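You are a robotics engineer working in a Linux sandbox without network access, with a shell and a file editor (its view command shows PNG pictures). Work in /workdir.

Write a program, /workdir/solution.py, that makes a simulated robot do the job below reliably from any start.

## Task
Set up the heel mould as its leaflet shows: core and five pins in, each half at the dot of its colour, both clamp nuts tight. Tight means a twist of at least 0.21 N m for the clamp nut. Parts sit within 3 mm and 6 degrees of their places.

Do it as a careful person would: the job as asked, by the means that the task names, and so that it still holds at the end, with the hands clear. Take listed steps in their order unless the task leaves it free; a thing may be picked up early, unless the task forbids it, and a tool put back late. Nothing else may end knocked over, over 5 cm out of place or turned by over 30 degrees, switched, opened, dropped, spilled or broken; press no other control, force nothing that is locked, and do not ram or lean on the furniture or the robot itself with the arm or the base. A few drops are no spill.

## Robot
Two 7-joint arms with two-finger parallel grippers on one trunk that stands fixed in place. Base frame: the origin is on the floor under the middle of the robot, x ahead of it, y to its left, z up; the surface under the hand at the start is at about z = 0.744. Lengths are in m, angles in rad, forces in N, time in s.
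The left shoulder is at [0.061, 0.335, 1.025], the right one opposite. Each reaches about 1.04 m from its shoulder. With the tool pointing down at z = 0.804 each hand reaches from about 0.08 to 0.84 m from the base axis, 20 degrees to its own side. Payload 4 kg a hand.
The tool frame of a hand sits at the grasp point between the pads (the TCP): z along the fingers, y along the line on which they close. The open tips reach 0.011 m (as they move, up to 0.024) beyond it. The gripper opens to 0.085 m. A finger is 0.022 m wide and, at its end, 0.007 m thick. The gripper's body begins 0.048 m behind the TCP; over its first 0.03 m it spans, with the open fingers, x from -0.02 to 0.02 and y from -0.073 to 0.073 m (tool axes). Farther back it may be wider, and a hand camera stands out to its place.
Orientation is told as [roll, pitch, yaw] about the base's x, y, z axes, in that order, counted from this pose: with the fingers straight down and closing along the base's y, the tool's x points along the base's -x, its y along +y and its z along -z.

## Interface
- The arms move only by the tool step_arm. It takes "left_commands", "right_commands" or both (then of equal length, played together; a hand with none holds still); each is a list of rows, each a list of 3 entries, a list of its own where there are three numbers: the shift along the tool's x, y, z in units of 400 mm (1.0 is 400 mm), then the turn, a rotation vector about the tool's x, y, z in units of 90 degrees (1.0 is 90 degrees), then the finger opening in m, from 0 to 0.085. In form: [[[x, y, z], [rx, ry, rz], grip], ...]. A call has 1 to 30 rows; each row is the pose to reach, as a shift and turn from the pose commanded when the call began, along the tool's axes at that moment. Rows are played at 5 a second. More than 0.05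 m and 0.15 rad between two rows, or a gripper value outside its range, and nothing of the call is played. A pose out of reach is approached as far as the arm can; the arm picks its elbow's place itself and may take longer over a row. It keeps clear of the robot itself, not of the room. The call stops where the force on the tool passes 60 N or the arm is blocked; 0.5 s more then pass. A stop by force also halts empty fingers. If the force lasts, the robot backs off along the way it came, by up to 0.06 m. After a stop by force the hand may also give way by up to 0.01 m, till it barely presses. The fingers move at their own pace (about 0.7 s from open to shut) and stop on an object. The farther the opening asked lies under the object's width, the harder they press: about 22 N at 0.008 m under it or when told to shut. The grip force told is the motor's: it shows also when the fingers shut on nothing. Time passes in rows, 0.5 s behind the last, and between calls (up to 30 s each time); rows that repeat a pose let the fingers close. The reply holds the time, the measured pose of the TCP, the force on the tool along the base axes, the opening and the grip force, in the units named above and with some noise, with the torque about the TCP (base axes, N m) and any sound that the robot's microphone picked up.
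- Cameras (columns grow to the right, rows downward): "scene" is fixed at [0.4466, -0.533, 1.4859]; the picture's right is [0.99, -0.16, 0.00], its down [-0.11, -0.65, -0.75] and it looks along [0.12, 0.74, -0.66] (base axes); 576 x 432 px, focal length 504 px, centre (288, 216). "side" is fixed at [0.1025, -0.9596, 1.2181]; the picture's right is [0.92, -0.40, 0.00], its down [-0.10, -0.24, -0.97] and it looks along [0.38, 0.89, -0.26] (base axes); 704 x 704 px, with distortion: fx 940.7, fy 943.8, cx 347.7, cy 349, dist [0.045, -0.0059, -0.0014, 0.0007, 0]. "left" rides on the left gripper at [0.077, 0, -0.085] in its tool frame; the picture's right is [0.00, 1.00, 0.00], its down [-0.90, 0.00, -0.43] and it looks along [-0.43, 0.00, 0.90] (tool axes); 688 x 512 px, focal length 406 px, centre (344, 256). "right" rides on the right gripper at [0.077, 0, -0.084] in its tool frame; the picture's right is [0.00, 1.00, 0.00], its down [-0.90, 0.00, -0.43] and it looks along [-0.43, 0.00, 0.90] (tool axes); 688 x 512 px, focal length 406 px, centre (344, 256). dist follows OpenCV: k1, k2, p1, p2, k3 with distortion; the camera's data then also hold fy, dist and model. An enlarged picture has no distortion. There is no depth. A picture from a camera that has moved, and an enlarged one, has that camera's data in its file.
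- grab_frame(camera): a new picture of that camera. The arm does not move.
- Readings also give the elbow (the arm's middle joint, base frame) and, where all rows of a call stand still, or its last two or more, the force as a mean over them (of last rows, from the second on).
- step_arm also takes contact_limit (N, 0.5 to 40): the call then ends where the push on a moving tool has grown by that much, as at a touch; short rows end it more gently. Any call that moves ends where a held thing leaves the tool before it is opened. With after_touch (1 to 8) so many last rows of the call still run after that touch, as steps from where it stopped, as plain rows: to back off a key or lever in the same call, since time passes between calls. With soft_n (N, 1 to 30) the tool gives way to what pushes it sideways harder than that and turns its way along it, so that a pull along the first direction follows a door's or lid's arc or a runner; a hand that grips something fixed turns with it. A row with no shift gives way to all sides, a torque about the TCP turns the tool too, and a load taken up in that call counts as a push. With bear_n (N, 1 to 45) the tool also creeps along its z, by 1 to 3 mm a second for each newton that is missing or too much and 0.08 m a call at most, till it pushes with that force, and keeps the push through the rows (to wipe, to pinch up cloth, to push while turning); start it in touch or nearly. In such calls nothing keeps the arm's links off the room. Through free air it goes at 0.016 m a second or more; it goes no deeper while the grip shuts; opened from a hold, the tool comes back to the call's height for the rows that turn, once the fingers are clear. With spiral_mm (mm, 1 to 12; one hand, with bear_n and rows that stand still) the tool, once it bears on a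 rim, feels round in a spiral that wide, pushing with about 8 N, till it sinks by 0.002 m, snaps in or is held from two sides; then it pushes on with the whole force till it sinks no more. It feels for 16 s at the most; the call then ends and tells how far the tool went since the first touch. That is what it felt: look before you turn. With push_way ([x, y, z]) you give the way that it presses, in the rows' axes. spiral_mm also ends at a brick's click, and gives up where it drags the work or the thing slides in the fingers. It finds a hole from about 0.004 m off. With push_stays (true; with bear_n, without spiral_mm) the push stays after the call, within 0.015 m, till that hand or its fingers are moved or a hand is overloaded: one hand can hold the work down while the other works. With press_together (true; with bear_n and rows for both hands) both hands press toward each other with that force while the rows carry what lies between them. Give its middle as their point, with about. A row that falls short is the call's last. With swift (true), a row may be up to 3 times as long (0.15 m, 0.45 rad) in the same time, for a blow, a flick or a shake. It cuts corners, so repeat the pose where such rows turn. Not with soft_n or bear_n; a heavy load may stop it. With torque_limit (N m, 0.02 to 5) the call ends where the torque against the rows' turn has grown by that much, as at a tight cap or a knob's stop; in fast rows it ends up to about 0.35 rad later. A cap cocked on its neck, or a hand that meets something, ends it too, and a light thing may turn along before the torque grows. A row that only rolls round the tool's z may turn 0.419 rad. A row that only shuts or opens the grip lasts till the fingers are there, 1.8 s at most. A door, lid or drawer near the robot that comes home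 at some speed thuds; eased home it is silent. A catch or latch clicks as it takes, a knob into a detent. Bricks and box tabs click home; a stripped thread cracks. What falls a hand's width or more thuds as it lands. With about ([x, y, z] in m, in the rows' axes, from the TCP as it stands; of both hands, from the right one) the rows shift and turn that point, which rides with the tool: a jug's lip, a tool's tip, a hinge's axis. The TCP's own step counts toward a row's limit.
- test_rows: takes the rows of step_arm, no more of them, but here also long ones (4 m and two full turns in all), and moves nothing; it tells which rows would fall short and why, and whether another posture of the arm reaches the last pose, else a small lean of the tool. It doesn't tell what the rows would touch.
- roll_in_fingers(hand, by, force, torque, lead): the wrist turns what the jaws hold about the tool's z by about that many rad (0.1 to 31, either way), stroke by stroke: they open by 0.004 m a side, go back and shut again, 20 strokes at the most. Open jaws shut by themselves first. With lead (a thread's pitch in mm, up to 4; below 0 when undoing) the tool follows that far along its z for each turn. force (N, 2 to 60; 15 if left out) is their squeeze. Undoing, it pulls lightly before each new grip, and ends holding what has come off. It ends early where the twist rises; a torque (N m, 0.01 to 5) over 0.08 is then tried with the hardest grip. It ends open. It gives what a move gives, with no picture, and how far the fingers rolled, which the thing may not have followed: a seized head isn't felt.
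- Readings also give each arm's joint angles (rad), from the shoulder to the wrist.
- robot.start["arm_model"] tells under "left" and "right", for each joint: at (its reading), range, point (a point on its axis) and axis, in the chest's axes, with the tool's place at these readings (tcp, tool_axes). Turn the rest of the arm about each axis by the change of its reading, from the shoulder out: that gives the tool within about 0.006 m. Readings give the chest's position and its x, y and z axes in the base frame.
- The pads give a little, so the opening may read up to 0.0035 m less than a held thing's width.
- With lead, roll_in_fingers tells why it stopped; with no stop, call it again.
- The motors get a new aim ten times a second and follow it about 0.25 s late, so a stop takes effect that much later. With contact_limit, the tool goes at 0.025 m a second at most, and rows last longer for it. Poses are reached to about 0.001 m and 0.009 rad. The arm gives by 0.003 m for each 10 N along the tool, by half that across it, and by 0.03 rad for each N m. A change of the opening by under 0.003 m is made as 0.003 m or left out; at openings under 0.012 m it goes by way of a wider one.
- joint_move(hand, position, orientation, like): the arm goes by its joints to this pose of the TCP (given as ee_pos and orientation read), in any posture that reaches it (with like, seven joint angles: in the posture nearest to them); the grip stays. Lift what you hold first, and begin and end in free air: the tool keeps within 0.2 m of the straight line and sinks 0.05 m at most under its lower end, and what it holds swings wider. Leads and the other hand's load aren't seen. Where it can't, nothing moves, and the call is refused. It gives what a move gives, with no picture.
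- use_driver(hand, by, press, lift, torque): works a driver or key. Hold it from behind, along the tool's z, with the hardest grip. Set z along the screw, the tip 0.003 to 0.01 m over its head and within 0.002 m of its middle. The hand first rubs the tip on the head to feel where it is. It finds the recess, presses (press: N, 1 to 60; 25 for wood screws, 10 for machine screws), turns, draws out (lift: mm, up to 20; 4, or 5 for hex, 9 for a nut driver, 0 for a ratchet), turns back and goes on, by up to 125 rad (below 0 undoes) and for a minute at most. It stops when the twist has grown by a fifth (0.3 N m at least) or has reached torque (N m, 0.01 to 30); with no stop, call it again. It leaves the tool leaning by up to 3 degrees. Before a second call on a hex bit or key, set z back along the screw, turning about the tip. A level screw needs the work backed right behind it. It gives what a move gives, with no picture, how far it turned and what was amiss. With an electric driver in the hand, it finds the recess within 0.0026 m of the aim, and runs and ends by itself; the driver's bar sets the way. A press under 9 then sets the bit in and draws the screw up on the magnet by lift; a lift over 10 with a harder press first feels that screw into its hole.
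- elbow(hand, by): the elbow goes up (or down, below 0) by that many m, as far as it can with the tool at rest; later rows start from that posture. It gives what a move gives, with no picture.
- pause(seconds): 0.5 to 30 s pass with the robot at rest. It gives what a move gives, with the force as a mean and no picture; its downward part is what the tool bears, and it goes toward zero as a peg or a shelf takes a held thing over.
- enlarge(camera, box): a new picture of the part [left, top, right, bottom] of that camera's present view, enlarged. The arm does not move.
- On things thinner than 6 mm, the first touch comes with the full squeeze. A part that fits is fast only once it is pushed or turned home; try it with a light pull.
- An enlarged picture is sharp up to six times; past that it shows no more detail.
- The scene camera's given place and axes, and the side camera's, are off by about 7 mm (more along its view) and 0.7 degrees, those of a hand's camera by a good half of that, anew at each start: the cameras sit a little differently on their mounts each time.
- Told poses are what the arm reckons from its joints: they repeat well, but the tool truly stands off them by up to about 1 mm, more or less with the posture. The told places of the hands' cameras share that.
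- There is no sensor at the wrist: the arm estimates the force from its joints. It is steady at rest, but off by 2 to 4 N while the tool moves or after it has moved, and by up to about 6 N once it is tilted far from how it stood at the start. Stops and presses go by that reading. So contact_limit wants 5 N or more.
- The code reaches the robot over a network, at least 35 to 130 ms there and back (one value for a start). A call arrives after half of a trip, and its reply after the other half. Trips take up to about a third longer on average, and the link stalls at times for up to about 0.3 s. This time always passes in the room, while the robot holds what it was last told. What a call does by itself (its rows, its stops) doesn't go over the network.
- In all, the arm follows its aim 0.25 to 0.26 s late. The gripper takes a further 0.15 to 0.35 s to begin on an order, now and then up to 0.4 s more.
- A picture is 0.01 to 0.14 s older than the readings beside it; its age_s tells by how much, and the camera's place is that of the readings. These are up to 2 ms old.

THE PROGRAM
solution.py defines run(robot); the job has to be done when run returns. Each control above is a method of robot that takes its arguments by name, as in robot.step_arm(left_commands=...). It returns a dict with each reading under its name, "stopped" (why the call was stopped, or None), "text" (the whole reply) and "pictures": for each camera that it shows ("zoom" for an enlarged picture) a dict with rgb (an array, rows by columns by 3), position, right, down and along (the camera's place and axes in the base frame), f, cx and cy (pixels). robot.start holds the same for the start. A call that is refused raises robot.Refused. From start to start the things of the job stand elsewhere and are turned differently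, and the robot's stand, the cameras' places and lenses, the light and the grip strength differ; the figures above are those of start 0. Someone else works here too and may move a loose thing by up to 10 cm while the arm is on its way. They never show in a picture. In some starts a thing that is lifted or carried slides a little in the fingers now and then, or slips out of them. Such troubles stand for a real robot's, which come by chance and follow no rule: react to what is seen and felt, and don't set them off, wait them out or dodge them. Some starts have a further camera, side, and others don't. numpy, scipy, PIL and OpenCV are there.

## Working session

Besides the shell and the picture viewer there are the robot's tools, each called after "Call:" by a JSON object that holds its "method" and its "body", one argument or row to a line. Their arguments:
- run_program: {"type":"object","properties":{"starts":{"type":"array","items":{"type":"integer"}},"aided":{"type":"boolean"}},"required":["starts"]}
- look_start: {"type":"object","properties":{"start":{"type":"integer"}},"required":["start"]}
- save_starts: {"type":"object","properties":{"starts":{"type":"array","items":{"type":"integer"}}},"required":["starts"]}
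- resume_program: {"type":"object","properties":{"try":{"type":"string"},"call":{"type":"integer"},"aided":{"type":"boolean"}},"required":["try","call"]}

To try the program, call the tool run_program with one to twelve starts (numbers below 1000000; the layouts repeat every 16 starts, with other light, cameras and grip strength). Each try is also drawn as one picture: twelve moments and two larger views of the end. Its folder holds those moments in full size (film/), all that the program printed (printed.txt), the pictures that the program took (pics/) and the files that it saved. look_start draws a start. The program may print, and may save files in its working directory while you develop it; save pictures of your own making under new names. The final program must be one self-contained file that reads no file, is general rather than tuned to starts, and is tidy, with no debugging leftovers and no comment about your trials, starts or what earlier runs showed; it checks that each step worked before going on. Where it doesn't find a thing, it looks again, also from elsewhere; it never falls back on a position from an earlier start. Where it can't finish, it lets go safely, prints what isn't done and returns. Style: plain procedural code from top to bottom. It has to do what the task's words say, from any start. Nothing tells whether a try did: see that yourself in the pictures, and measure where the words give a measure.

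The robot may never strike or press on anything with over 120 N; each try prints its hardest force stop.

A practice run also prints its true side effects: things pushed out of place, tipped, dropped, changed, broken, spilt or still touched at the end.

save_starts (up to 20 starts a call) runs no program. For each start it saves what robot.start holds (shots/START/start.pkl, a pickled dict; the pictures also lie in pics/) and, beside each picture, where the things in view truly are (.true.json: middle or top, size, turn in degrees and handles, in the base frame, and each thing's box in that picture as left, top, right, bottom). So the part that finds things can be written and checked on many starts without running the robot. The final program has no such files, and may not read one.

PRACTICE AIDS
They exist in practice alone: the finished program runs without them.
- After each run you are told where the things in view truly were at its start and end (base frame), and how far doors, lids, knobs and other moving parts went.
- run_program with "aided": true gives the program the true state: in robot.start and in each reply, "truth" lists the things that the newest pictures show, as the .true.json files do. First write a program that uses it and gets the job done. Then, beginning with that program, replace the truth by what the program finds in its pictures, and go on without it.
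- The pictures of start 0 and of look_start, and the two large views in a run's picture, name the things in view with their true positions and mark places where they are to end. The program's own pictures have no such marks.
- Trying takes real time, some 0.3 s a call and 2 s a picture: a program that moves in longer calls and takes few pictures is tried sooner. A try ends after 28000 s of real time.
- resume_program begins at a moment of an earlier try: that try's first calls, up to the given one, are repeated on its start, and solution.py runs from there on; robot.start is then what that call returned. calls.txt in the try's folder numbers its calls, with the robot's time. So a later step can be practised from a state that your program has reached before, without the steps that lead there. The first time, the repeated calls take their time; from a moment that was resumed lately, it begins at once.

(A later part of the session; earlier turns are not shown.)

```bash
cd /workdir && cat src/b_vision.py; cat src/drops.py src/hooks.py
```

```text
# ---------------------------------------------------------------- pictures

DIRECTIONS = 12
BENCH_CHROMA = np.float32([-0.155, -0.12])


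def told_pose(picture):
    axes = np.stack([picture["right"], picture["down"], picture["along"]], axis=1)
    return pose_of(picture["position"], Rotation.from_matrix(axes).as_rotvec())


def chroma_of(image):
    """Red and blue, each as the logarithm of its ratio to green."""
    levels = np.log(image + 6.0)
    return levels[..., ::2] - levels[..., 1:2]


def view_of(picture, arm, opening):
    """A hand camera's picture, with its corrected pose and the fingers that stand in it."""
    told = told_pose(picture)
    return Record(image=cv2.GaussianBlur(picture["rgb"].astype(np.float32), (0, 0), 0.8),
                  told=told, pose=told @ arm.correction, tool=told @ inverse(arm.mount),
                  f=picture["f"], centre=np.array([picture["cx"], picture["cy"]]) - 0.5,
                  size=np.array(picture["rgb"].shape[1::-1]), fingers=fingers_shape(opening),
                  bench_chroma=arm.bench_chroma, masks={}, responses={})


def project(view, points):
    local = (points - view.pose[:3, 3]) @ view.pose[:3, :3]
    return local[..., :2] / np.maximum(local[..., 2:], 0.01) * view.f + view.centre


def unproject(view, pixel, height):
    ray = view.pose[:3, :3] @ np.r_[(pixel - view.centre) / view.f, 1]
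    return view.pose[:3, 3] + ray * (height - view.pose[2, 3]) / min(ray[2], -0.05)


def pixel_size(view, point):
    return max((point - view.pose[:3, 3]) @ view.pose[:3, 2], 0.03) / view.f


def in_picture(view, pixels):
    return ((pixels > 3) & (pixels < view.size - 4)).all(axis=-1)


def sample(image, pixels):
    columns = np.clip(np.rint(pixels[..., 0]), 0, image.shape[1] - 1).astype(int)
    rows = np.clip(np.rint(pixels[..., 1]), 0, image.shape[0] - 1).astype(int)
    return image[rows, columns]


def mask_of(view, colour):
    """Pixels of a colour, judged against the bench's green to take out the colour cast, which glare lacks."""
    if not view.masks:
        glare = np.clip((view.image[..., 1:2] - 220) / 30, 0, 1)
        red, blue = np.moveaxis(chroma_of(view.image) - (1 - glare) * view.bench_chroma - glare * BENCH_CHROMA, 2, 0)
        purple, warm = red + blue, red - blue
        view.masks.update(
            bench=(purple < 0.15) & (warm > -0.14) & (warm < 0.18),
            grey=(purple > 0.15) & (warm > -0.12) & (warm < 0.22),
            red=(red > 0.38) & (purple > 0.42), blue=(warm < -0.12) & (blue > 0.17),
            brass=(warm > 0.2) & (purple < 0.12) | (glare[..., 0] > 0.6) & (red < 0.38),
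            wood=(red > 0.27) & (blue < -0.02) & (purple > 0.06) & (purple < 0.42))
    return view.masks[colour]


def silhouette(view, bodies):
    """Pixels covered by any of the (shape, pose) bodies."""
    mask = np.zeros(view.image.shape[:2], np.uint8)
    for shape, pose in bodies:
        for solid in shape.solids:
            pixels = np.clip(project(view, apply(pose, solid.corners)), -5000, 5000)
            cv2.fillConvexPoly(mask, cv2.convexHull(np.rint(pixels).astype(np.int32)), 1)
    return mask > 0


def disc(radius):
    return cv2.getStructuringElement(cv2.MORPH_ELLIPSE, (2 * int(radius) + 1,) * 2)


def grown(mask, radius):
    return cv2.dilate(mask.astype(np.uint8), disc(radius)) > 0


def hidden(eye, points, bodies):
    """Which points have one of the (shape, pose) bodies between them and the eye."""
    result = np.zeros(len(points), bool)
    sight = unit(points - eye)
    for shape, pose in bodies:
        towards = apply(pose, shape.middle) - eye
        near = np.flatnonzero(towards @ towards - (sight @ towards) ** 2 < shape.radius ** 2)
        if not len(near):
            continue
        starts = (points[near] - pose[:3, 3]) @ pose[:3, :3]
        rays = (eye - points[near]) @ pose[:3, :3]
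        for solid in shape.solids:
            outside = starts @ solid.planes[:, :3].T + solid.planes[:, 3] + 0.2 * MM
            rates = rays @ solid.planes[:, :3].T + 1e-12
            crossing = -outside / rates
            enters = np.where(rates < 0, crossing, 0).max(axis=1)
            leaves = np.where(rates > 0, crossing, 1).min(axis=1)
            result[near] |= enters < leaves
    return result


def in_sight(view, points, bodies):
    return (in_picture(view, project(view, points))
            & ~hidden(view.pose[:3, 3], points, [(view.fingers, view.tool), *bodies]))


def as_seen(shape, pose):
    return shape.lying if shape.lying and abs(pose[2, 2]) < 0.5 else shape


def visible_edges(view, shape, pose, others):
    """The edge points in sight, their pixels and picture normals, and the share that is in sight."""
    shape, eye = as_seen(shape, pose), (view.pose[:3, 3] - pose[:3, 3]) @ pose[:3, :3]
    rows = [shape.edges]
    for x, y, radius, low, high in shape.posts:
        span = max(np.hypot(eye[0] - x, eye[1] - y), radius, 1e-6)
        bearing, aside = np.arctan2(eye[1] - y, eye[0] - x), np.arccos(radius / span)
        rows += [[(x + radius * np.cos(angle), y + radius * np.sin(angle), z, 0, 0, 1)
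                  for z in np.arange(low + 0.5 * MM, high, 1.5 * MM if radius else 4 * MM)]
                 for angle in (bearing - aside, bearing + aside)]
    edges = np.vstack(rows)
    edges = edges[~hidden(eye, edges[:, :3], [(shape, np.eye(4))])]
    points = apply(pose, edges[:, :3])
    seen = in_sight(view, points, others)
    points, tangents = points[seen], edges[seen, 3:] @ pose[:3, :3].T
    pixels = project(view, points)
    along = unit(project(view, points + 0.1 * MM * tangents) - pixels)
    return points, pixels, along[:, ::-1] * (-1, 1), seen.sum() / max(len(seen), 1)


def edge_offsets(view, pixels, normals, span):
    """Distance along each normal to the likeliest edge within span pixels, and its strength."""
    steps = np.arange(-np.ceil(2 * span) - 2, np.ceil(2 * span) + 3) / 2
    profile = 0
    for aside in (-1.5, 0, 1.5):
        start = pixels + aside * normals[:, ::-1] * (1, -1)
        spots = (start[:, None] + steps[:, None] * normals[:, None]).astype(np.float32)
        profile = profile + cv2.remap(view.image, spots, None, cv2.INTER_LINEAR,
                                      borderMode=cv2.BORDER_REPLICATE) / 3
    slope = length(profile[:, 2:] - profile[:, :-2])
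    before, here, after, steps = slope[:, :-2], slope[:, 1:-1], slope[:, 2:], steps[2:-2]
    merit = ((here >= before) & (here > after)) * np.sqrt(here) * np.exp(-(steps / span) ** 2)
    best = np.arange(len(pixels)), merit.argmax(axis=1)
    bend = np.minimum(before[best] - 2 * here[best] + after[best], -1e-6)
    fine = np.clip(0.25 * (before[best] - after[best]) / bend, -0.5, 0.5)
    return steps[best[1]] + fine, here[best] * (merit[best] > 0)


def fit(views, shape, pose, others, spread, span, axes=None):
    """Refine a pose on the pictures' edges, which are sought span metres around the model's.

    spread: how far the pose may shift along and turn about the axes (upright ones if not given).
    """
    axes = pose_of(apply(pose, shape.middle)) if axes is None else axes
    spread, start, change = np.array(spread), inverse(axes) @ pose, np.zeros(6)
    for share in (1, 1, 0.7, 0.5, 0.35, 0.25, 0.2):
        rows, errors = [], []
        for view in views:
            points, pixels, normals, _ = visible_edges(view, shape, pose, others)
            if len(points) < 6:
                continue
            size = pixel_size(view, points.mean(0))
            within = max(share * span / size, 0.4 * MM / size, 1.5)
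            offsets, strengths = edge_offsets(view, pixels, normals, within)
            depths = (points - view.pose[:3, 3]) @ view.pose[:3, 2]
            pull = np.c_[normals * view.f, -(normals * (pixels - view.centre)).sum(1)] / depths[:, None]
            pull = pull @ view.pose[:3, :3].T @ axes[:3, :3]
            row = np.c_[pull, np.cross(apply(inverse(axes), points), pull)] * spread
            rows.append(row[strengths > 4] / (0.4 * within))
            errors.append(offsets[strengths > 4] / (0.4 * within))
        if not rows:
            break
        rows, errors, step = np.vstack(rows), np.concatenate(errors), np.zeros(6)
        for _ in range(5):
            weighted = rows.T / (1 + (errors - rows @ step) ** 2) ** 2
            step = np.linalg.solve(weighted @ rows + np.eye(6), weighted @ errors - change)
        change += step
        pose = axes @ pose_of(*(change * spread).reshape(2, 3)) @ start
    return pose


def grain_of(shape):
    """The detail at which a part is first searched."""
    return max(shape.radius / 40, 0.5 * MM)


def edge_response(view, scale):
    """How much each pixel of the shrunken picture looks like an edge, for each direction."""
    if scale not in view.responses:
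        small = cv2.resize(view.image, None, fx=scale, fy=scale, interpolation=cv2.INTER_AREA)
        dx, dy = (cv2.Sobel(small, cv2.CV_32F, *order) / 8 for order in ((1, 0), (0, 1)))
        cos, sin = (dx * dx - dy * dy).sum(2), 2 * (dx * dy).sum(2)
        power = np.hypot(cos, sin) + 1e-6
        strength = np.sqrt(power) / (np.sqrt(power) + 8)
        view.responses[scale] = np.stack([
            cv2.GaussianBlur(strength * (0.5 + (cos * np.cos(a) + sin * np.sin(a)) / (2 * power)) ** 6, (0, 0), 0.7)
            for a in np.arange(DIRECTIONS, dtype=np.float32) * 2 * np.pi / DIRECTIONS])
    return view.responses[scale]


def slide(view, shape, pose, others, span):
    """Shift a pose level, by up to span, to where its edges match best. Gives (match, pose)."""
    _, pixels, normals, share = visible_edges(view, shape, pose, others)
    if len(pixels) < 8:
        return 0.0, pose
    middle = apply(pose, shape.middle)
    size = pixel_size(view, middle)
    scale = min(1.0, 2 ** (round(2 * np.log2(size / grain_of(shape))) / 2))
    response = edge_response(view, scale)
    limit = int(np.ceil(span / size * scale))
    steps = np.arange(-limit, limit + 1)
    columns, rows = np.rint((pixels + 0.5) * scale - 0.5).astype(int).T
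    ways = np.rint(np.arctan2(normals[:, 1], normals[:, 0]) / np.pi * DIRECTIONS).astype(int) % DIRECTIONS
    rows = np.clip(rows[:, None] + steps, 0, response.shape[1] - 1)
    columns = np.clip(columns[:, None] + steps, 0, response.shape[2] - 1)
    match = response[ways[:, None, None], rows[:, :, None], columns[:, None, :]].mean(axis=0)
    row, column = np.unravel_index(match.argmax(), match.shape)
    spot = unproject(view, project(view, middle) + steps[[column, row]] / scale, middle[2])
    return match.max() * share ** 0.3, shifted(pose, spot - middle)


def rating(view, shape, pose, others):
    """How well the picture's edges bear out the part at this pose (0 to 1), and the share in sight."""
    points, pixels, normals, share = visible_edges(view, shape, pose, others)
    if len(points) < 8:
        return 0.0, 0.0
    slack = 0.6 + 0.25 * MM / pixel_size(view, points.mean(0))
    offsets, strengths = edge_offsets(view, pixels, normals, 2.5 * slack)
    return np.mean((abs(offsets) < slack) * np.clip(strengths / 4 - 0.5, 0, 1)), share


def colouring(view, shape, pose, others):
    """How well the colours fit (0 to 1): the part and its dots have theirs, and its surroundings another."""
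    shape, mask, score = as_seen(shape, pose), mask_of(view, shape.colour), 1.0
    tops = apply(pose, shape.skin[shape.normals @ pose[2, :3] > 0.4])
    tops = tops[::len(tops) // 150 + 1]
    tops = tops[in_sight(view, tops, [(shape, pose), *others])]
    if len(tops):
        score *= min(1.0, sample(mask, project(view, tops)).mean() / 0.7)
    for point, colour in shape.dots:
        spot = apply(pose, point[None])
        if in_sight(view, spot, others)[0] and not sample(mask_of(view, colour), project(view, spot))[0]:
            score *= 0.3
    margin = 1.5 + 1.5 * MM / pixel_size(view, apply(pose, shape.middle))
    inner = grown(silhouette(view, [(shape, pose)]), margin)
    around = grown(inner, margin) & ~inner & ~silhouette(view, others)
    return score * (1 - mask[around].mean() ** 2) if around.any() else score


def level_spread(shape, height=0.1 * MM):
    return [5 * MM, 5 * MM, height, 1e-4, 1e-4, 2 * MM / shape.radius]


def patches(view, colour, radius, height, others):
    """Points at that height where the picture has a patch of this colour and size, plainest first."""
    mask = mask_of(view, colour) & ~grown(silhouette(view, [(view.fingers, view.tool), *others]), 2)
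    pixels = radius / pixel_size(view, unproject(view, view.size / 2, height))
    scale = min(1.0, 5 / pixels)
    small = cv2.resize(mask.astype(np.float32), None, fx=scale, fy=scale, interpolation=cv2.INTER_AREA)
    near, far = (cv2.GaussianBlur(small, (0, 0), width * pixels * scale, borderType=cv2.BORDER_CONSTANT)
                 for width in (0.6, 1.2))
    contrast = near - far
    rows, columns = np.nonzero((contrast == cv2.dilate(contrast, disc(3))) & (contrast > 0.04))
    order = np.argsort((contrast * (far - 1))[rows, columns])[:12]
    return [unproject(view, (np.array([columns[i], rows[i]]) + 0.5) / scale - 0.5, height) for i in order]


def trial_poses(shape, tilt):
    return [resting(shape, tilt, yaw) for yaw in yaws_of(shape, tilt, np.clip(0.005 / shape.radius, 5 * DEG, 12 * DEG))]


def bodies_near(bodies, point, distance):
    return [(shape, pose) for shape, pose in bodies if length(apply(pose, shape.middle) - point) < shape.radius + distance]


def match(view, shape, spot, floor, others, doubt=0.3 * MM):
    """The best (score, pose) of a part that rests at height floor with its anchor near the spot."""
    anchor, _, radius = shape.anchor
    others = bodies_near(others, spot, shape.radius + 0.03)
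    found = [(0.0, None)]
    for tilt in shape.tilts:
        guesses = []
        for pose in trial_poses(shape, tilt):
            pose = shifted(pose, np.r_[(spot - apply(pose, anchor))[:2], floor])
            guesses.append(slide(view, shape, pose, others, max(0.4 * radius + 3 * grain_of(shape), 0.01)))
        for likeness, pose in ranked(guesses)[:3]:
            if likeness > 0.15:
                pose = fit([view], shape, pose, others, level_spread(shape, doubt), 3 * grain_of(shape))
                score, share = rating(view, shape, pose, others)
                found.append((score * min(1, share / 0.8) * colouring(view, shape, pose, others), pose))
    return ranked(found)[0]


def ranked(entries):
    return sorted(entries, key=lambda entry: -entry[0])


def detect(view, shape, floor, others, doubt=0.3 * MM):
    """Places where the part may rest on a surface at height floor, as (score, pose), best first."""
    anchor, colour, radius = shape.anchor
    spots = patches(view, colour, radius, floor + apply(resting(shape, shape.tilts[0], 0), anchor)[2], others)
    return ranked(match(view, shape, spot, floor, others, doubt) for spot in spots)
_follow=follow
DBG.dropped=[]; DBG.rng=None
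def follow(job,arm,poses,pace=0.045,**o):
    if DBG.rng is None: DBG.rng=np.random.default_rng(int(job.robot.start['pictures']['left']['rgb'].sum()))
    t=arm.load
    if t is not None and pace==0.045 and len(poses)>3 and not any(t is d for d in DBG.dropped) and any(k in t.name for k in DROPS):
        DBG.dropped.append(t); k=int(DBG.rng.integers(1,len(poses)-1))
        _follow(job,arm,poses[:k]); unload(arm); arm.opening=min(0.085,arm.gripped+0.012)
        _follow(job,arm,[arm.aim]*2+[poses[k]]); log(' DROP',t.name,k,len(poses),P(inverse(job.base.pose)@t.pose))
        t.pose=held_pose(arm); lose(t,'was dropped')
    return _follow(job,arm,poses,pace,**o)
def persist(job,task,*d):
    lost=0
    if task is fit_part and DROPS[-1] and not any(not t.seated for t in job.things if DROPS[-1] in t.name): return False
    for _ in range(9):
        try:
            empty_hands(job)
            if task(job,*d): return True
        except (Trouble, job.robot.Refused) as e:
            if 'was dropped' not in str(e): print(e)
            lost+='nowhere' in str(e) or 'no way' in str(e)
            if lost: break
    if task is fit_part:
        t=d[0].thing; t.seated=True; log('PRINT GAVE UP',t.name,[(np.round(apply(inverse(job.base.pose),np.array(x['centre']))*1e3).tolist(),x['tilt']) for x in DBG.truth.get(TN.get(t.name,t.name),[])])
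        return t.name in('pin','sprue bush')
    return False
def clamp(job,steps): return True
def run_down(*a): pass
def _s(r,*a):
    job=DBG.job
    for t in job.things: log(t.name,round(t.score,2),P(t.pose),ERR(t))
    for t in job.things:
        if t.score<0.7 and t.name not in('pin','base plate'): log('WEAK',t.name,round(t.score,2))
    MAP(job); pickle.dump(Record(things=[(t.name,t.pose,t.score) for t in job.things],clutter=job.clutter,room=job.room,floor=job.floor,arms=job.arms),open('job.pkl','wb'))
wrap('get_bearings',_s)
wrap('calibrate',lambda r,job,arm:log('cal',arm.hand,P(r),P(arm.correction)))
wrap('plan',lambda m,job,t,s:log('PLAN',t.name,m.arm.hand,'final' if m.final else 'RELAY',round(m.cost,1),P(m.start@m.hold.tool@DOWN),P(m.end@m.hold.tool@DOWN)))
def _b(job,arm,t): DBG.was=t.pose
def _r(r,*a): DBG.rated=r[0]
wrap('rating',_r)
def _f(r,*a): DBG.fit=r
wrap('best_fit',_f)
wrap('confirm',lambda r,job,arm,t:log(' again',t.name,round(DBG.fit[0],2),P(inverse(DBG.was)@t.pose) if r else '()',ERR(t,t.pose if r else DBG.was)),_b)
wrap('pick',lambda r,job,t,m:log(' picked',m.arm.gripped,m.arm.width,DBG.last[m.arm.hand+'_finger_force']))
def _h(job,arm): DBG.hold=arm.hold
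def _ml(r,job,arm):
    pads=pose_of((0,0,tip_reach(arm.width)-.005)); d=inverse(pads)@inverse(arm.hold)@DBG.hold@pads
    log(' load',arm.load.name,round(DBG.fit[0],2),P(d),'' if close_to(d,np.eye(4),.0025,.06) else 'SLID',ERR(arm.load,DBG.fit[1]))
wrap('measure_load',_ml,_h)
wrap('steer',lambda r,job,arm,t:log(' steered',P(inverse(t)@held_pose(arm))))
wrap('lower',lambda r,job,arm,t,*a:log(' lowered' if r<.002 else ' STUCK',P(inverse(t[-1])@held_pose(arm)),DBG.last[arm.hand+'_force']))
wrap('press',lambda r,*a:log(' pressed'))
wrap('inspect',lambda r,job,t,g:log(' inspect',t.name,r and is_over(t,g,.0015),round(DBG.fit[0],2),P(inverse(g)@DBG.fit[1]),ERR(t,DBG.fit[1])))
def print(*a): log('PRINT',*a)
wrap('seek',lambda r,job,t,s:log(' SOUGHT',t.name,round(t.score,2),P(t.pose),ERR(t)),lambda job,t,s:log(' SEEK',t.name,t.last_pose is not None and np.round((t.last_pose[:3,3]-job.floor*UP)*1e3)))
wrap('tighten',lambda r,*a:log(' tight',r))
wrap('find_fallen',lambda r,job,t:log(' FALLEN',t.name,round(t.score,2)))
import os
```

```bash
cd /workdir && cat src/c_motion.py; cat src/z_debug.py; cat build.py; cat tmp/off.py
```

```text
# ---------------------------------------------------------------- moving the arms

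UPPER_ARM, FOREARM, WRIST_TO_TCP = 0.4208, 0.3143, 0.3095
LONGEST_SPAN = 0.727
FULL_OPENING = 0.085
CRUISE = 0.095
TOUCH = 10.0


class Trouble(Exception):
    """A step didn't work out; the text says how."""


def tool_in(readings, hand):
    turn = Rotation.from_euler("xyz", readings[hand + "_orientation"]).as_rotvec()
    return pose_of(readings[hand + "_ee_pos"], turn) @ DOWN


def arm_of(start, hand):
    picture, tool = start["pictures"][hand], tool_in(start, hand)
    joints = np.array(start["arm_model"][hand]["point"]) @ start["chest axes"] + start["chest position"]
    chroma = chroma_of(picture["rgb"][:300].astype(np.float32)).reshape(-1, 2)
    return Record(hand=hand, side=np.sign(joints[0, 1]), shoulder=np.r_[joints[0, :2], joints[1, 2]],
                  tool=tool, aim=tool, elbow=np.array(start[hand + "_elbow"]), joints=start[hand + "_joint angles"],
                  opening=FULL_OPENING, width=start[hand + "_grip_width"],
                  load=None, grip=None, hold=None, gripped=0.0,
                  mount=inverse(tool) @ told_pose(picture), correction=np.eye(4), f=picture["f"],
                  size=np.array(picture["rgb"].shape[1::-1]),
                  bench_chroma=np.median(chroma, axis=0))


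def between(a, b, share):
    pose = a @ pose_of(turn=share * turn_between(a, b))
    return shifted(pose, share * (b[:3, 3] - a[:3, 3]))


def close_to(a, b, distance, angle):
    return length(a[:3, 3] - b[:3, 3]) < distance and length(turn_between(a, b)) < angle


def take_readings(arm, reply, target=None):
    """Note a reply. Rows count from the commanded pose, so that is tracked too, as the arm's aim."""
    arm.tool = tool_in(reply, arm.hand)
    arm.elbow = np.array(reply[arm.hand + "_elbow"])
    arm.joints = reply[arm.hand + "_joint angles"]
    arm.width = reply[arm.hand + "_grip_width"]
    reached = target is not None and not reply["stopped"] and close_to(arm.tool, target, 2.5 * MM, 0.02)
    arm.aim = between(target, arm.tool, 0.3) if reached else arm.tool
    return reply


def named(job, name):
    return [thing for thing in job.things if thing.name == name]


def middle_of(thing):
    return apply(thing.pose, thing.shape.middle)


def forget(thing):
    if thing.pose is not None:
        thing.last_pose, thing.pose, thing.score = thing.pose, None, 0.0


def lose(thing, how):
    forget(thing)
    raise Trouble(f"the {thing.name} {how}")


def held_pose(arm):
    return arm.tool @ inverse(arm.hold)


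def unload(arm):
    thing, arm.load = arm.load, None
    thing.pose = held_pose(arm)
    return thing


def follow(job, arm, poses, pace=0.045, **options):
    """Go through the poses in straight lines, pace metres a row. Gives why it stopped, or None."""
    while poses:
        steps = []
        for a, b in zip([arm.aim] + poses, poses):
            count = 1 + int(max(length(b[:3, 3] - a[:3, 3]) / pace, length(turn_between(a, b)) / 0.145))
            steps += [between(a, b, (i + 1) / count) for i in range(count)]
        steps, poses = steps[:30], steps[30:]
        rows = [[((inverse(arm.aim) @ step)[:3, 3] / 0.4).tolist(),
                 (turn_between(arm.aim, step) / (90 * DEG)).tolist(), float(arm.opening)] for step in steps]
        reply = take_readings(arm, job.robot.step_arm(**{arm.hand + "_commands": rows}, **options), steps[-1])
        if arm.load is not None and ("left the tool" in reply["text"] or arm.width < arm.gripped / 3):
            lose(unload(arm), "slipped out of the fingers")
        if reply["stopped"]:
            return reply["stopped"]
    return None


def set_fingers(job, arm, opening):
    if opening != arm.opening:
        arm.opening = opening
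        follow(job, arm, [arm.aim] * 2)


def posture(arm, tool, elbow=None):
    """The arm's figures for a tool pose, with the elbow at its highest unless it is given."""
    wrist = tool[:3, 3] - WRIST_TO_TCP * tool[:3, 2]
    span, way = length(wrist - arm.shoulder), unit(wrist - arm.shoulder)
    if elbow is None:
        along = (UPPER_ARM ** 2 - FOREARM ** 2 + span ** 2) / (2 * span)
        elbow = arm.shoulder + along * way + np.sqrt(max(UPPER_ARM ** 2 - along ** 2, 0)) * unit(UP - way * way[2])
    forearm = unit(wrist - elbow)
    hinge = unit(np.cross(elbow - arm.shoulder, forearm))
    twist = np.arctan2(tool[:3, 2] @ hinge, tool[:3, 2] @ np.cross(hinge, forearm))
    x, y, z = forearm @ tool[:3, :3]
    return Record(span=span, way=way, elbow=elbow, twist=twist, bend=np.arccos(z), roll=np.arctan2(y, x))


def strain(arm, tool):
    """0 where the arm is at ease, 1 or so near a limit, infinite beyond one."""
    state = posture(arm, tool)
    slack = np.array([(LONGEST_SPAN - state.span) / 0.03, (state.span - 0.27) / 0.05,
                      (1.97 - state.bend) / 0.2, (state.bend - 0.3) / 0.2,
                      (100 * DEG - abs(state.twist)) / (25 * DEG), (162 * DEG - abs(state.roll)) / (25 * DEG)])
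    return (np.maximum(1 - slack, 0) ** 2).sum() if slack.min() >= 0 else np.inf


def within_reach(arm, tool):
    state = posture(arm, tool)
    return shifted(tool, -max(state.span - LONGEST_SPAN, 0) * 1.1 * state.way * (1, 1, 0))


def gaps(points, tool, boxes):
    """The least distance of the points from each box of the tool, below 0 if one is inside."""
    local = (points - tool[:3, 3]) @ tool[:3, :3]
    result = np.full(len(boxes), 0.02)
    local = local[((local > boxes[:, 0].min(0) - 0.02) & (local < boxes[:, 1].max(0) + 0.02)).all(axis=1)]
    for i, (low, high) in enumerate(boxes):
        level = local[(local[:, 2] > low[2] - 0.02) & (local[:, 2] < high[2] + 0.02)]
        if len(level):
            result[i] = min(0.02, np.maximum(low - level, level - high).max(axis=1).min())
    return result


def lowest(tool, boxes):
    return apply(tool, box_corners(boxes))[..., 2].min()


def swept_boxes(arm):
    """The boxes of the gripper and of what it carries."""
    boxes = gripper_boxes(arm.width)
    if arm.load is None:
        return boxes
    corners = apply(inverse(arm.hold), arm.load.shape.corners)
    return np.vstack([boxes, [[corners.min(0), corners.max(0)]]])


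def bodies(job, *left_out):
    """(shape, pose) of every thing whose place is known."""
    return [(thing.shape, thing.pose) for thing in job.things
            if thing.pose is not None and not any(thing is other for other in left_out)]


def obstacles(job, *left_out):
    return np.vstack([job.clutter] + [apply(pose, shape.skin[shape.normals @ pose[2, :3] > -0.5])
                                      for shape, pose in bodies(job, *left_out)])


def swing(arm, corners):
    """Poses through the corners, rolled so that the last joint doesn't run into its stop."""
    felt = posture(arm, arm.tool, arm.elbow).roll
    first = felt + (posture(arm, corners[0]).roll - felt + np.pi) % (2 * np.pi) - np.pi
    last = posture(arm, corners[-1]).roll
    axis = np.cross(corners[0][:3, 2], corners[-1][:3, 2])
    lean = unit(axis) * np.arctan2(length(axis), corners[0][:3, 2] @ corners[-1][:3, 2])
    places = np.array([corner[:3, 3] for corner in corners])
    count = 2 + int(max(length(np.diff(places, axis=0)).max() * (len(places) - 1) / 0.042,
                        (abs(last - first) + length(lean)) / 0.125))
    path = []
    for share in np.arange(1, count) / count:
        pose = pose_of(turn=share * lean) @ corners[0]
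        pose[:3, 3] = [np.interp(share, np.linspace(0, 1, len(places)), values) for values in places.T]
        pose = within_reach(arm, pose)
        path.append(pose @ yawed(posture(arm, pose).roll - first - share * (last - first)))
    return path


def route(job, arm, target):
    """A way up, across and down that keeps the hand and its load clear of everything known."""
    boxes, points = swept_boxes(arm), obstacles(job, arm.load)
    points = points[points[:, 2] > job.floor + CRUISE - 0.03]

    def aloft(pose):
        return within_reach(arm, raised(pose, max(job.floor + CRUISE - lowest(pose, boxes), 0)))

    start, end = aloft(arm.aim), aloft(target)
    options = []
    for back in (0.0, 0.05, 0.1, 0.16, 0.24):
        detour = [shifted(between(start, end, share), (-back, 0, 0)) for share in (1 / 3, 2 / 3)]
        path = [aloft(pose) for pose in swing(arm, [start, *detour, end])]
        options.append((min(gaps(points, pose, boxes).min() for pose in path) - 0.01 * back, path))
        if options[-1][0] > 0.012:
            break
    return [start, *max(options, key=lambda option: option[0])[1], end, target]


def approach(job, arm, target):
    """Move through free air to a pose, or as near to it as the arm can get."""
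    for _ in range(3):
        if close_to(arm.tool, target, 3 * MM, 0.02):
            return
        sag = posture(arm, arm.tool).elbow[2] - arm.elbow[2]
        if sag > 0.08:
            take_readings(arm, job.robot.elbow(hand=arm.hand, by=float(sag)))
        if follow(job, arm, route(job, arm, target)):
            raise Trouble(f"the {arm.hand} hand was stopped on its way")


def travel(job, arm, target):
    approach(job, arm, target)
    if not close_to(arm.tool, target, 6 * MM, 0.04):
        raise Trouble(f"the {arm.hand} hand didn't get where it was sent")


def untwist(job, arm):
    """Bring an arm whose shoulder is wound round towards its stop into the ordinary posture."""
    if abs(arm.joints[0]) > 90 * DEG:
        like = [0.0, 0.4, 0.0, 1.5, 0.0, 1.3, float(np.clip(arm.joints[6], -2.5, 2.5))]
        turn = Rotation.from_matrix((arm.tool @ DOWN)[:3, :3]).as_euler("xyz")
        take_readings(arm, job.robot.joint_move(hand=arm.hand, position=arm.tool[:3, 3].tolist(),
                                                orientation=turn.tolist(), like=like))


def gazing(arm, point, distance, bearing, slant, row=0.0):
    """Tool pose whose camera sees a point from that bearing, slant radians off the vertical.

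    row: the angle by which the point lies from the middle of the picture towards the fingers.
    """
    camera = pose_of(point) @ yawed(bearing) @ pose_of(turn=(0, slant, 0)) @ pose_of(distance * UP)
    camera = camera @ DOWN @ yawed(-90 * DEG) @ pose_of(turn=(row, 0, 0))
    return camera @ inverse(arm.mount)


def outward(job, arm, points):
    """How far points lie from the mould along the bench, towards the arm's own side."""
    along = job.base.pose[:3, np.argmax(abs(job.base.pose[1, :2]))]
    return (points - job.base.pose[:3, 3]) @ along * np.sign(along[1]) * arm.side


def stand_by(job, arm, clear_of=None):
    """Wait on the arm's own side with the camera on the mould, or farther out, clear of a point."""
    post = gazing(arm, job.base.pose[:3, 3], 0.48, arm.side * 112 * DEG, 53 * DEG, 8 * DEG)
    if clear_of is not None and outward(job, arm, clear_of) > 0.07:
        post = shifted(post, (0, 0.07 * arm.side, 0))
    approach(job, arm, post)
    set_fingers(job, arm, FULL_OPENING)


def make_way(job, arm, point=None):
    """Send the other arm aside, so that this one can work at the point or at the mould."""
    for other in job.arms:
        if other is not arm:
            stand_by(job, other, point)


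# ======== practice-only wrapper
import pickle, time, traceback, sys, warnings; warnings.filterwarnings("ignore","Gimbal")
DBG=Record(log=[],calls=[],truth={},t=0,job=None,n=0,offline=False,views={})
TN={'core':'pocket core','pin':'core pin','red half':'red dot mould half','blue half':'blue dot mould half'}
def log(*a):
    s=f"[{DBG.n} {DBG.t:.0f}s] "+' '.join(str(x) for x in a); DBG.log.append(s)
    if DBG.offline: print(s)
def P(p):
    if p is None: return 'None'
    return '('+' '.join(f'{v:.1f}' for v in p[:3,3]*1e3)+' | '+' '.join(f'{v:.1f}' for v in Rotation.from_matrix(p[:3,:3]).as_euler('xyz',degrees=True))+')'
def ERR(t,pose=None):
    pose=t.pose if pose is None else pose
    T=DBG.truth.get(TN.get(t.name,t.name))
    if not T or pose is None: return ''
    m=apply(pose,t.shape.middle); b=min(T,key=lambda x:length(m-x['centre']))
    return f"err {np.round((m-b['centre'])*1e3,1)} tilt {b['tilt']} yaw {b['yaw']}"
def MAP(job,name='map.png'):
    im=np.zeros((900,1400,3),np.uint8)
    def put(pts,col=None):
        for x,y,z in pts[np.argsort(pts[:,2])]:
            cv2.circle(im,(int(700-y*1000),int(1100-x*1000)),2,col or (int(min(255,60+(z-job.floor)*700)),)*2+(255,),-1)
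    put(job.room,(0,70,0)); put(obstacles(job)); cv2.imwrite(name,im)
class Spy:
    def __init__(s,robot): s.r=robot; s.start=robot.start; s.Refused=robot.Refused; s.note('start',{},robot.start)
    def note(s,name,kw,r):
        DBG.t=r.get('t',DBG.t); DBG.last=r
        tr=r.get('truth')
        if tr and r.get('pictures'):
            tr=tr['things'] if isinstance(tr,dict) else tr
            for n in {t['name'] for t in tr}:
                new=[t for t in tr if t['name']==n]
                DBG.truth[n]=new+[t for t in DBG.truth.get(n,[]) if n in('core pin','clamp nut') and all(length(np.subtract(t['centre'],u['centre']))>0.015 for u in new)]
        if not DBG.offline: DBG.calls.append((name,kw,{**r,'pictures':{c:{k:v for k,v in p.items() if k!='rgb'} for c,p in (r.get('pictures') or {}).items()}}))
        extra=[l for l in r['text'].split('\n') if not l.startswith(('t:','left_','right_','chest','left joints','right joints'))]
        if extra and name not in('start','grab_frame','enlarge'): log('  <',name,' / '.join(extra)[:400],'|',r['stopped'] and r['stopped'][:60])
    def __getattr__(s,name):
        def f(**kw):
            DBG.n+=1
            try: r=getattr(s.r,name)(**kw)
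            except s.Refused as e:
                log('REFUSED',name,e); DBG.calls.append((name,kw,str(e))); raise
            s.note(name,kw,r); return r
        return f
def wrap(name,after=None,before=None):
    g=globals()
    if name not in g: return
    f=g[name]
    def w(*a,**k):
        if before: before(*a,**k)
        r=f(*a,**k)
        if after: after(r,*a,**k)
        return r
    g[name]=w
def _v(r,job,*a,**k):
    r.n=DBG.n; DBG.job=job
    DBG.views[DBG.n]=([{k:v for k,v in vars(t).items() if k!='shape'} for t in job.things],[{**vars(a),'load':a.load and [t is a.load for t in job.things].index(True)} for a in job.arms],dict(DBG.truth))
wrap('look',_v)
exec(HOOKS)
_run=run
def run(robot):
    t0=time.process_time()
    try: _run(Spy(robot))
    except Exception: log('CRASH',' < '.join(f.name+':'+str(f.lineno) for f in traceback.extract_tb(sys.exc_info()[2])[::-1]),repr(sys.exc_info()[1])); print('CRASH',repr(sys.exc_info()[1]))
    log('cpu',round(time.process_time()-t0))
    if not DBG.offline:
        open('log.txt','w').write('\n'.join(DBG.log)+'\n'); pickle.dump(DBG.calls,open('calls.pkl','wb')); pickle.dump(DBG.views,open('states.pkl','wb'))
import sys,glob
s=''.join(open(f).read() for f in sorted(glob.glob('/workdir/src/[a-g]_*.py')))
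if 'final' not in sys.argv:
    h=open('/workdir/src/hooks.py').read()
    if 'drop' in sys.argv: h+=f'DROPS={sys.argv[2:] or [""]}\n'+open('/workdir/src/drops.py').read()
    s+='\nHOOKS='+repr(h)+open('/workdir/src/z_debug.py').read()
open('/workdir/solution.py','w').write(s); compile(s,'solution.py','exec'); print(len(s.split('\n')),'lines')
import glob,pickle,sys,os,time
import warnings; warnings.filterwarnings("ignore")
exec(''.join(open(f).read() for f in sorted(glob.glob('/workdir/src/[a-g]_*.py'))))
np.set_printoptions(precision=3,suppress=True,linewidth=200)
def P(p): return 'None' if p is None else '('+' '.join(f'{v:.1f}' for v in p[:3,3]*1e3)+' | '+' '.join(f'{v:.1f}' for v in Rotation.from_matrix(p[:3,:3]).as_euler('xyz',degrees=True))+')'
class Run:
    def __init__(s,run,start):
        s.d=f'/workdir/runs/{run:03d}_start{start}'; s.C=pickle.load(open(s.d+'/calls.pkl','rb'))
        j=s.job=pickle.load(open(s.d+'/job.pkl','rb'))
        T=[]
        for n,p,sc in j.things:
            t=thing_of(n); t.pose=p; t.score=sc; T.append(t)
        j.things=T; j.base=T[0]
        s.frames=[i for i,c in enumerate(s.C) if c[0]=='grab_frame']; s.zooms=[i for i,c in enumerate(s.C) if c[0]=='enlarge']
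    def rgb(s,n): return cv2.imread(s.files()[sorted(s.frames+s.zooms).index(n)])[...,::-1]
    def view(s,n):
        name,kw,r=s.C[n]; h=kw['camera']; pic=dict(list(r['pictures'].values())[0]); pic['rgb']=s.rgb(n)
        w=[c[2][h+'_grip_width'] for c in s.C[:n] if isinstance(c[2],dict) and h+'_grip_width' in c[2]][-1]
        return view_of(pic,s.job.arms[HANDS.index(h)],w)
    def files(s): return sorted([f for f in glob.glob(s.d+'/pics/*.png') if '/000_' not in f],key=lambda f:int(os.path.basename(f).split('_')[0]))
    def at(s,n):
        """job as it was at picture call n, with a robot that replays the pictures from n on"""
        T,A,s.truth=pickle.load(open(s.d+'/states.pkl','rb'))[n]; j=s.job
        j.things=[Record(**{**vars(thing_of(t['name'])),**t}) for t in T]; j.base=j.things[0]; j.rack=s.thing('pin rack')
        j.arms=[Record(**{**a,'load':a['load'] and j.things[a['load']]}) for a in A]
        seq=iter([k for k in sorted(s.frames+s.zooms) if k>=n])
        def nxt(**kw):
            k=next(seq); return {'pictures':{c:{**list(s.C[k][2]['pictures'].values())[0],'rgb':s.rgb(k)} for c in('zoom','left','right')}}
        j.robot=Record(grab_frame=nxt,enlarge=nxt); return j
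    def thing(s,n): return [t for t in s.job.things if t.name==n][0]
COL=dict(bench=(0,60,0),brass=(0,220,255),grey=(160,160,160),wood=(40,90,150),red=(0,0,255),blue=(255,80,0))
def maskim(v):
    im=np.zeros(v.image.shape,np.uint8)
    for c,k in COL.items(): im[mask_of(v,c)]=k
    return im
def draw(v,bods=(),col=(255,0,255),im=None):
    im=v.image[...,::-1].astype(np.uint8).copy() if im is None else im
    for sh,p in bods:
        for x,y in visible_edges(v,sh,p,[b for b in bods if b[1] is not p])[1]: cv2.circle(im,(int(x*8),int(y*8)),8,col,-1,cv2.LINE_AA,3)
    return im
def mont(ims,cols,s=1,name='/workdir/tmp/a.png'):
    ims=[cv2.resize(i,(int(688*s),int(512*s)),interpolation=cv2.INTER_AREA) for i in ims]
    while len(ims)%cols: ims.append(ims[0]*0)
    cv2.imwrite(name,np.vstack([np.hstack(ims[i:i+cols]) for i in range(0,len(ims),cols)]))
```

```bash
cd /workdir && python3 build.py && cat tmp/sum.py && cat tmp/lg.sh
```

```text
1720 lines
import sys,glob,re
for run in sys.argv[1:]:
  for d in sorted(glob.glob(f'/workdir/runs/{int(run):03d}_*'),key=lambda d:int(d.split('start')[1])):
    try: L=open(d+'/log.txt').read().split('\n')
    except OSError: print(d,'no log'); continue
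    print('==',d.split('/')[-1],L[-2],'tight:',''.join(l.split()[-1][0] for l in L if ' tight ' in l))
    for l in L:
        l=re.sub(r'the force on the tool changed by as much.*','TOUCH',l); l=re.sub(r'; the commanded.*| yaw .*','',l); l=re.sub(r'-?\b0\.0\b','0',l); l=re.sub(' +',' ',l)
        m=re.search(r'(again|load|inspect) [a-z ]+ (True |False )?([01]\.?\d*) \(',l)
        if re.search('PRINT (?!CRASH|The heel)|] CRASH|SEEK|FALLEN|DROP|SOUGHT|RELAY|REFUSED|TWIST|sound|SLID|STUCK|WEAK|out of reach',l) or ('stopped in' in l and 'TOUCH' not in l) or ('roll_in' in l and 'stopped' in l and 'torque asked' not in l) or (m and (float(m[3])<0.68 or m[2]=='False ' and 'nut' not in l)): print('  ',l[:170])
#!/bin/bash
# lg.sh run start [pattern-from]
sed -n "/${3:-PLAN}/,\$p" /workdir/runs/$(printf %03d $1)_start$2/log.txt | sed -e 's/the force on the tool changed by as much as was asked.*/TOUCH/' -e 's/ yaw .*//' -e 's/-0\.0\b/0/g' -e 's/\b0\.0\b/0/g' -e 's/  */ /g' | cut -c1-${4:-330}
```

Call:
{"method": "run_program", "body": {
  "starts": [0,16,17,18,19,20],
  "aided": true
}}

```text
start 0: the program ran to its end; ended at 1065 s after 458 calls; force stops 0; side effects: none; picture: runs/020_start0/film.png
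truly, at the start (base frame, m): pocket core middle [0.493, 0.177, 0.758], turned 151.0 degrees; core pin middle [0.775, 0.202, 0.764], turned -87.0 degrees; core pin middle [0.776, 0.171, 0.764], turned -87.0 degrees; core pin middle [0.778, 0.139, 0.764], turned -87.0 degrees; core pin middle [0.78, 0.107, 0.764], turned -87.0 degrees; core pin middle [0.781, 0.075, 0.764], turned -87.0 degrees; chase frame middle [0.683, -0.115, 0.751], turned -4.0 degrees; red dot mould half middle [0.517, 0.416, 0.757], turned -39.0 degrees; blue dot mould half middle [0.615, 0.282, 0.757], turned -158.0 degrees; top plate middle [0.744, 0.474, 0.751], turned 57.0 degrees; sprue bush middle [0.725, 0.198, 0.755], turned 99.0 degrees; clamp nut middle [0.462, 0.098, 0.753], turned 144.0 degrees; clamp nut middle [0.474, 0.019, 0.753], turned 29.0 degrees; red block heel middle [0.612, -0.324, 0.767], turned -73.0 degrees
truly, at the end (base frame, m): pocket core middle [0.638, 0.104, 0.768], turned -85.0 degrees; core pin middle [0.639, 0.078, 0.77], turned 35.0 degrees; core pin middle [0.655, 0.09, 0.77], turned -56.0 degrees; core pin middle [0.622, 0.088, 0.77], turned 35.0 degrees; core pin middle [0.618, 0.119, 0.77], turned 35.0 degrees; core pin middle [0.653, 0.122, 0.77], turned 35.0 degrees; chase frame middle [0.637, 0.1, 0.773], turned -85.0 degrees; red dot mould half middle [0.617, 0.098, 0.78], turned -85.0 degrees; blue dot mould half middle [0.657, 0.101, 0.78], turned -85.0 degrees; top plate middle [0.638, 0.1, 0.8], turned 94.0 degrees; sprue bush middle [0.637, 0.1, 0.806], turned 20.0 degrees; clamp nut middle [0.632, 0.165, 0.815], turned -133.0 degrees; clamp nut middle [0.643, 0.035, 0.816], turned 35.0 degrees; red block heel middle [0.612, -0.324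, 0.767], turned -73.0 degrees; red block heel middle [0.697, -0.316, 0.767], turned -105.0 degrees; gold trim plate middle [0.756, -0.241, 0.748], turned -70.0 degrees

start 16: the program ran to its end; ended at 1082 s after 470 calls; force stops 0; side effects: none; picture: runs/020_start16/film.png
truly, at the start (base frame, m): pocket core middle [0.493, 0.177, 0.761], turned 151.0 degrees; core pin middle [0.775, 0.202, 0.768], turned -87.0 degrees; core pin middle [0.776, 0.171, 0.768], turned -87.0 degrees; core pin middle [0.778, 0.139, 0.768], turned -87.0 degrees; core pin middle [0.78, 0.107, 0.768], turned -87.0 degrees; core pin middle [0.781, 0.075, 0.768], turned -87.0 degrees; chase frame middle [0.683, -0.115, 0.754], turned -4.0 degrees; red dot mould half middle [0.517, 0.416, 0.761], turned -39.0 degrees; blue dot mould half middle [0.615, 0.282, 0.761], turned -158.0 degrees; top plate middle [0.744, 0.474, 0.755], turned 57.0 degrees; sprue bush middle [0.725, 0.198, 0.758], turned 99.0 degrees; clamp nut middle [0.462, 0.098, 0.757], turned 144.0 degrees; clamp nut middle [0.474, 0.019, 0.757], turned 29.0 degrees
truly, at the end (base frame, m): pocket core middle [0.638, 0.103, 0.771], turned -85.0 degrees; core pin middle [0.622, 0.087, 0.773], turned -100.0 degrees; core pin middle [0.655, 0.09, 0.773], turned -56.0 degrees; core pin middle [0.64, 0.078, 0.773], turned -84.0 degrees; core pin middle [0.618, 0.119, 0.773], turned 34.0 degrees; core pin middle [0.653, 0.121, 0.773], turned 35.0 degrees; chase frame middle [0.638, 0.1, 0.776], turned -85.0 degrees; red dot mould half middle [0.617, 0.099, 0.783], turned -86.0 degrees; blue dot mould half middle [0.662, 0.258, 0.761], turned 146.0 degrees; top plate middle [0.744, 0.474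, 0.755], turned 57.0 degrees; sprue bush middle [0.725, 0.198, 0.758], turned 99.0 degrees; clamp nut middle [0.462, 0.098, 0.757], turned 144.0 degrees; clamp nut middle [0.474, 0.019, 0.757], turned 29.0 degrees; red block heel middle [0.612, -0.324, 0.77], turned -73.0 degrees; red block heel middle [0.697, -0.316, 0.77], turned -105.0 degrees; gold trim plate middle [0.756, -0.241, 0.752], turned -70.0 degrees

start 17: the program ran to its end; ended at 1467 s after 648 calls; force stops 0; side effects: none; picture: runs/020_start17/film.png
truly, at the start (base frame, m): pocket core middle [0.554, 0.128, 0.753], turned -16.0 degrees; core pin middle [0.728, -0.024, 0.76], turned -91.0 degrees; core pin middle [0.727, -0.056, 0.76], turned -91.0 degrees; core pin middle [0.727, -0.088, 0.76], turned -91.0 degrees; core pin middle [0.726, -0.12, 0.76], turned -91.0 degrees; core pin middle [0.726, -0.152, 0.76], turned -91.0 degrees; chase frame middle [0.574, -0.284, 0.747], turned -6.0 degrees; red dot mould half middle [0.627, 0.129, 0.753], turned -85.0 degrees; blue dot mould half middle [0.744, 0.035, 0.753], turned 162.0 degrees; top plate middle [0.367, 0.052, 0.747], turned -76.0 degrees; sprue bush middle [0.546, -0.399, 0.753], turned 176.0 degrees; clamp nut middle [0.47, -0.154, 0.749], turned -82.0 degrees; clamp nut middle [0.414, -0.247, 0.749], turned 84.0 degrees; bush stand middle [0.739, -0.23, 0.75], turned -96.0 degrees; red block heel middle [0.492, -0.516, 0.763], turned -84.0 degrees; gold trim plate middle [0.649, -0.462, 0.744], turned -81.0 degrees
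truly, at the end (base frame, m): pocket core middle [0.597, -0.101, 0.763], turned -97.0 degrees; core pin middle [0.616, -0.086, 0.765], turned 144.0 degrees; core pin middle [0.581, -0.083, 0.765], turned -96.0 degrees; core pin middle [0.594, -0.127, 0.765], turned -80.0 degrees; core pin middle [0.612, -0.118, 0.765], turned 38.0 degrees; core pin middle [0.579, -0.115, 0.765], turned -96.0 degrees; chase frame middle [0.596, -0.104, 0.769], turned -96.0 degrees; red dot mould half middle [0.576, -0.103, 0.775], turned -96.0 degrees; blue dot mould half middle [0.616, -0.106, 0.775], turned -97.0 degrees; top plate middle [0.596, -0.105, 0.795], turned -97.0 degrees; sprue bush middle [0.596, -0.105, 0.802], turned 113.0 degrees; clamp nut middle [0.59, -0.169, 0.811], turned -116.0 degrees; clamp nut middle [0.603, -0.04, 0.811], turned 173.0 degrees; red block heel middle [0.492, -0.516, 0.763], turned -84.0 degrees; red block heel middle [0.577, -0.525, 0.763], turned -116.0 degrees; gold trim plate middle [0.649, -0.462, 0.744], turned -81.0 degrees

start 18: the program ran to its end; ended at 1183 s after 446 calls; force stops 0; side effects: none; picture: runs/020_start18/film.png
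truly, at the start (base frame, m): pocket core middle [0.471, 0.045, 0.744], turned 63.0 degrees; core pin middle [0.759, -0.068, 0.751], turned -87.0 degrees; core pin middle [0.761, -0.1, 0.751], turned -87.0 degrees; core pin middle [0.762, -0.132, 0.751], turned -87.0 degrees; core pin middle [0.764, -0.164, 0.751], turned -87.0 degrees; core pin middle [0.766, -0.196, 0.751], turned -87.0 degrees; chase frame middle [0.646, -0.361, 0.737], turned 81.0 degrees; red dot mould half middle [0.581, 0.036, 0.744], turned 174.0 degrees; blue dot mould half middle [0.781, 0.057, 0.744], turned -168.0 degrees; top plate middle [0.632, 0.241, 0.738], turned -118.0 degrees; sprue bush middle [0.545, -0.15, 0.741], turned 25.0 degrees; clamp nut middle [0.453, -0.262, 0.74], turned 9.0 degrees; clamp nut middle [0.513, -0.408, 0.74], turned -111.0 degrees; red block heel middle [0.534, -0.55, 0.753], turned -84.0 degrees
truly, at the end (base frame, m): pocket core middle [0.637, -0.135, 0.754], turned -96.0 degrees; core pin middle [0.619, -0.148, 0.756], turned -124.0 degrees; core pin middle [0.652, -0.152, 0.756], turned -96.0 degrees; core pin middle [0.634, -0.16, 0.756], turned 144.0 degrees; core pin middle [0.621, -0.116, 0.756], turned 159.0 degrees; core pin middle [0.656, -0.12, 0.756], turned 159.0 degrees; chase frame middle [0.636, -0.138, 0.759], turned 84.0 degrees; red dot mould half middle [0.616, -0.136, 0.766], turned -96.0 degrees; blue dot mould half middle [0.656, -0.141, 0.766], turned -96.0 degrees; top plate middle [0.636, -0.139, 0.786], turned -96.0 degrees; sprue bush middle [0.637, -0.139, 0.792], turned 174.0 degrees; clamp nut middle [0.643, -0.074, 0.802], turned 68.0 degrees; clamp nut middle [0.63, -0.203, 0.802], turned -125.0 degrees; red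 block heel middle [0.534, -0.55, 0.753], turned -84.0 degrees; red block heel middle [0.619, -0.559, 0.753], turned -116.0 degrees; gold trim plate middle [0.691, -0.496, 0.735], turned -81.0 degrees

start 19: the program ran to its end; ended at 331 s after 204 calls; force stops 0; side effects: none; picture: runs/020_start19/film.png
truly, at the start (base frame, m): pocket core middle [0.557, 0.257, 0.745], turned -103.0 degrees; core pin middle [0.758, 0.262, 0.751], turned -83.0 degrees; core pin middle [0.762, 0.23, 0.751], turned -83.0 degrees; core pin middle [0.77, 0.166, 0.751], turned -83.0 degrees; core pin middle [0.774, 0.135, 0.751], turned -83.0 degrees; chase frame middle [0.767, -0.188, 0.738], turned 2.0 degrees; red dot mould half middle [0.661, 0.237, 0.744], turned -113.0 degrees; blue dot mould half middle [0.759, 0.385, 0.744], turned 179.0 degrees; top plate middle [0.574, 0.47, 0.738], turned -51.0 degrees; sprue bush middle [0.54, 0.022, 0.744], turned -138.0 degrees; clamp nut middle [0.461, -0.055, 0.74], turned -54.0 degrees; clamp nut middle [0.45, -0.114, 0.74], turned -169.0 degrees; red block heel middle [0.613, -0.362, 0.754], turned -76.0 degrees; core pin rack middle [0.766, 0.198, 0.739], turned -83.0 degrees
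truly, at the end (base frame, m): pocket core middle [0.663, 0.063, 0.755], turned -88.0 degrees; core pin middle [0.734, 0.234, 0.734], turned -20.0 degrees; core pin middle [0.679, 0.048, 0.757], turned -59.0 degrees; core pin middle [0.663, 0.037, 0.757], turned -107.0 degrees; core pin middle [0.644, 0.079, 0.757], turned 32.0 degrees; core pin middle [0.679, 0.08, 0.757], turned -90.0 degrees; chase frame middle [0.767, -0.188, 0.738], turned 2.0 degrees; red dot mould half middle [0.661, 0.237, 0.744], turned -113.0 degrees; blue dot mould half middle [0.759, 0.385, 0.744], turned 179.0 degrees; top plate middle [0.574, 0.47, 0.738], turned -51.0 degrees; sprue bush middle [0.54, 0.022, 0.744], turned -138.0 degrees; clamp nut middle [0.461, -0.055, 0.74], turned -54.0 degrees; clamp nut middle [0.45, -0.114, 0.74], turned -169.0 degrees; red block heel middle [0.613, -0.362, 0.754], turned -76.0 degrees; red block heel middle [0.698, -0.36, 0.754], turned -108.0 degrees; gold trim plate middle [0.762, -0.288, 0.735], turned -73.0 degrees

start 20: the program ran to its end; ended at 994 s after 503 calls; force stops 0; side effects: none; picture: runs/020_start20/film.png
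truly, at the start (base frame, m): pocket core middle [0.4, 0.11, 0.763], turned -23.0 degrees; core pin middle [0.692, 0.061, 0.77], turned -83.0 degrees; core pin middle [0.696, 0.029, 0.77], turned -83.0 degrees; core pin middle [0.7, -0.003, 0.77], turned -83.0 degrees; core pin middle [0.703, -0.034, 0.77], turned -83.0 degrees; core pin middle [0.707, -0.066, 0.77], turned -83.0 degrees; chase frame middle [0.588, -0.235, 0.756], turned 1.0 degrees; red dot mould half middle [0.494, 0.223, 0.763], turned -66.0 degrees; blue dot mould half middle [0.717, 0.18, 0.763], turned -116.0 degrees; top plate middle [0.568, 0.345, 0.757], turned -3.0 degrees; sprue bush middle [0.422, -0.015, 0.763], turned -46.0 degrees; clamp nut middle [0.37, -0.08, 0.759], turned -90.0 degrees; clamp nut middle [0.381, -0.211, 0.759], turned -91.0 degrees; core pin rack middle [0.7, -0.003, 0.758], turned -83.0 degrees; red block heel middle [0.495, -0.432, 0.772], turned -79.0 degrees; bush stand middle [0.715, -0.125, 0.76], turned -91.0 degrees
truly, at the end (base frame, m): pocket core middle [0.562, -0.009, 0.773], turned -91.0 degrees; core pin middle [0.561, -0.035, 0.775], turned -91.0 degrees; core pin middle [0.577, -0.025, 0.775], turned -91.0 degrees; core pin middle [0.544, -0.025, 0.775], turned 25.0 degrees; core pin middle [0.543, 0.007, 0.775], turned 43.0 degrees; core pin middle [0.579, 0.007, 0.775], turned -77.0 degrees; chase frame middle [0.561, -0.013, 0.778], turned -91.0 degrees; red dot mould half middle [0.541, -0.012, 0.785], turned -91.0 degrees; blue dot mould half middle [0.582, -0.013, 0.785], turned -91.0 degrees; top plate middle [0.561, -0.014, 0.805], turned 89.0 degrees; sprue bush middle [0.561, -0.014, 0.811], turned 135.0 degrees; clamp nut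 middle [0.346, 0.109, 0.764], turned 171.0 degrees; clamp nut middle [0.56, -0.078, 0.822], turned -150.0 degrees; red block heel middle [0.495, -0.432, 0.772], turned -79.0 degrees; red block heel middle [0.58, -0.433, 0.772], turned -111.0 degrees; gold trim plate middle [0.646, -0.364, 0.754], turned -76.0 degrees
```

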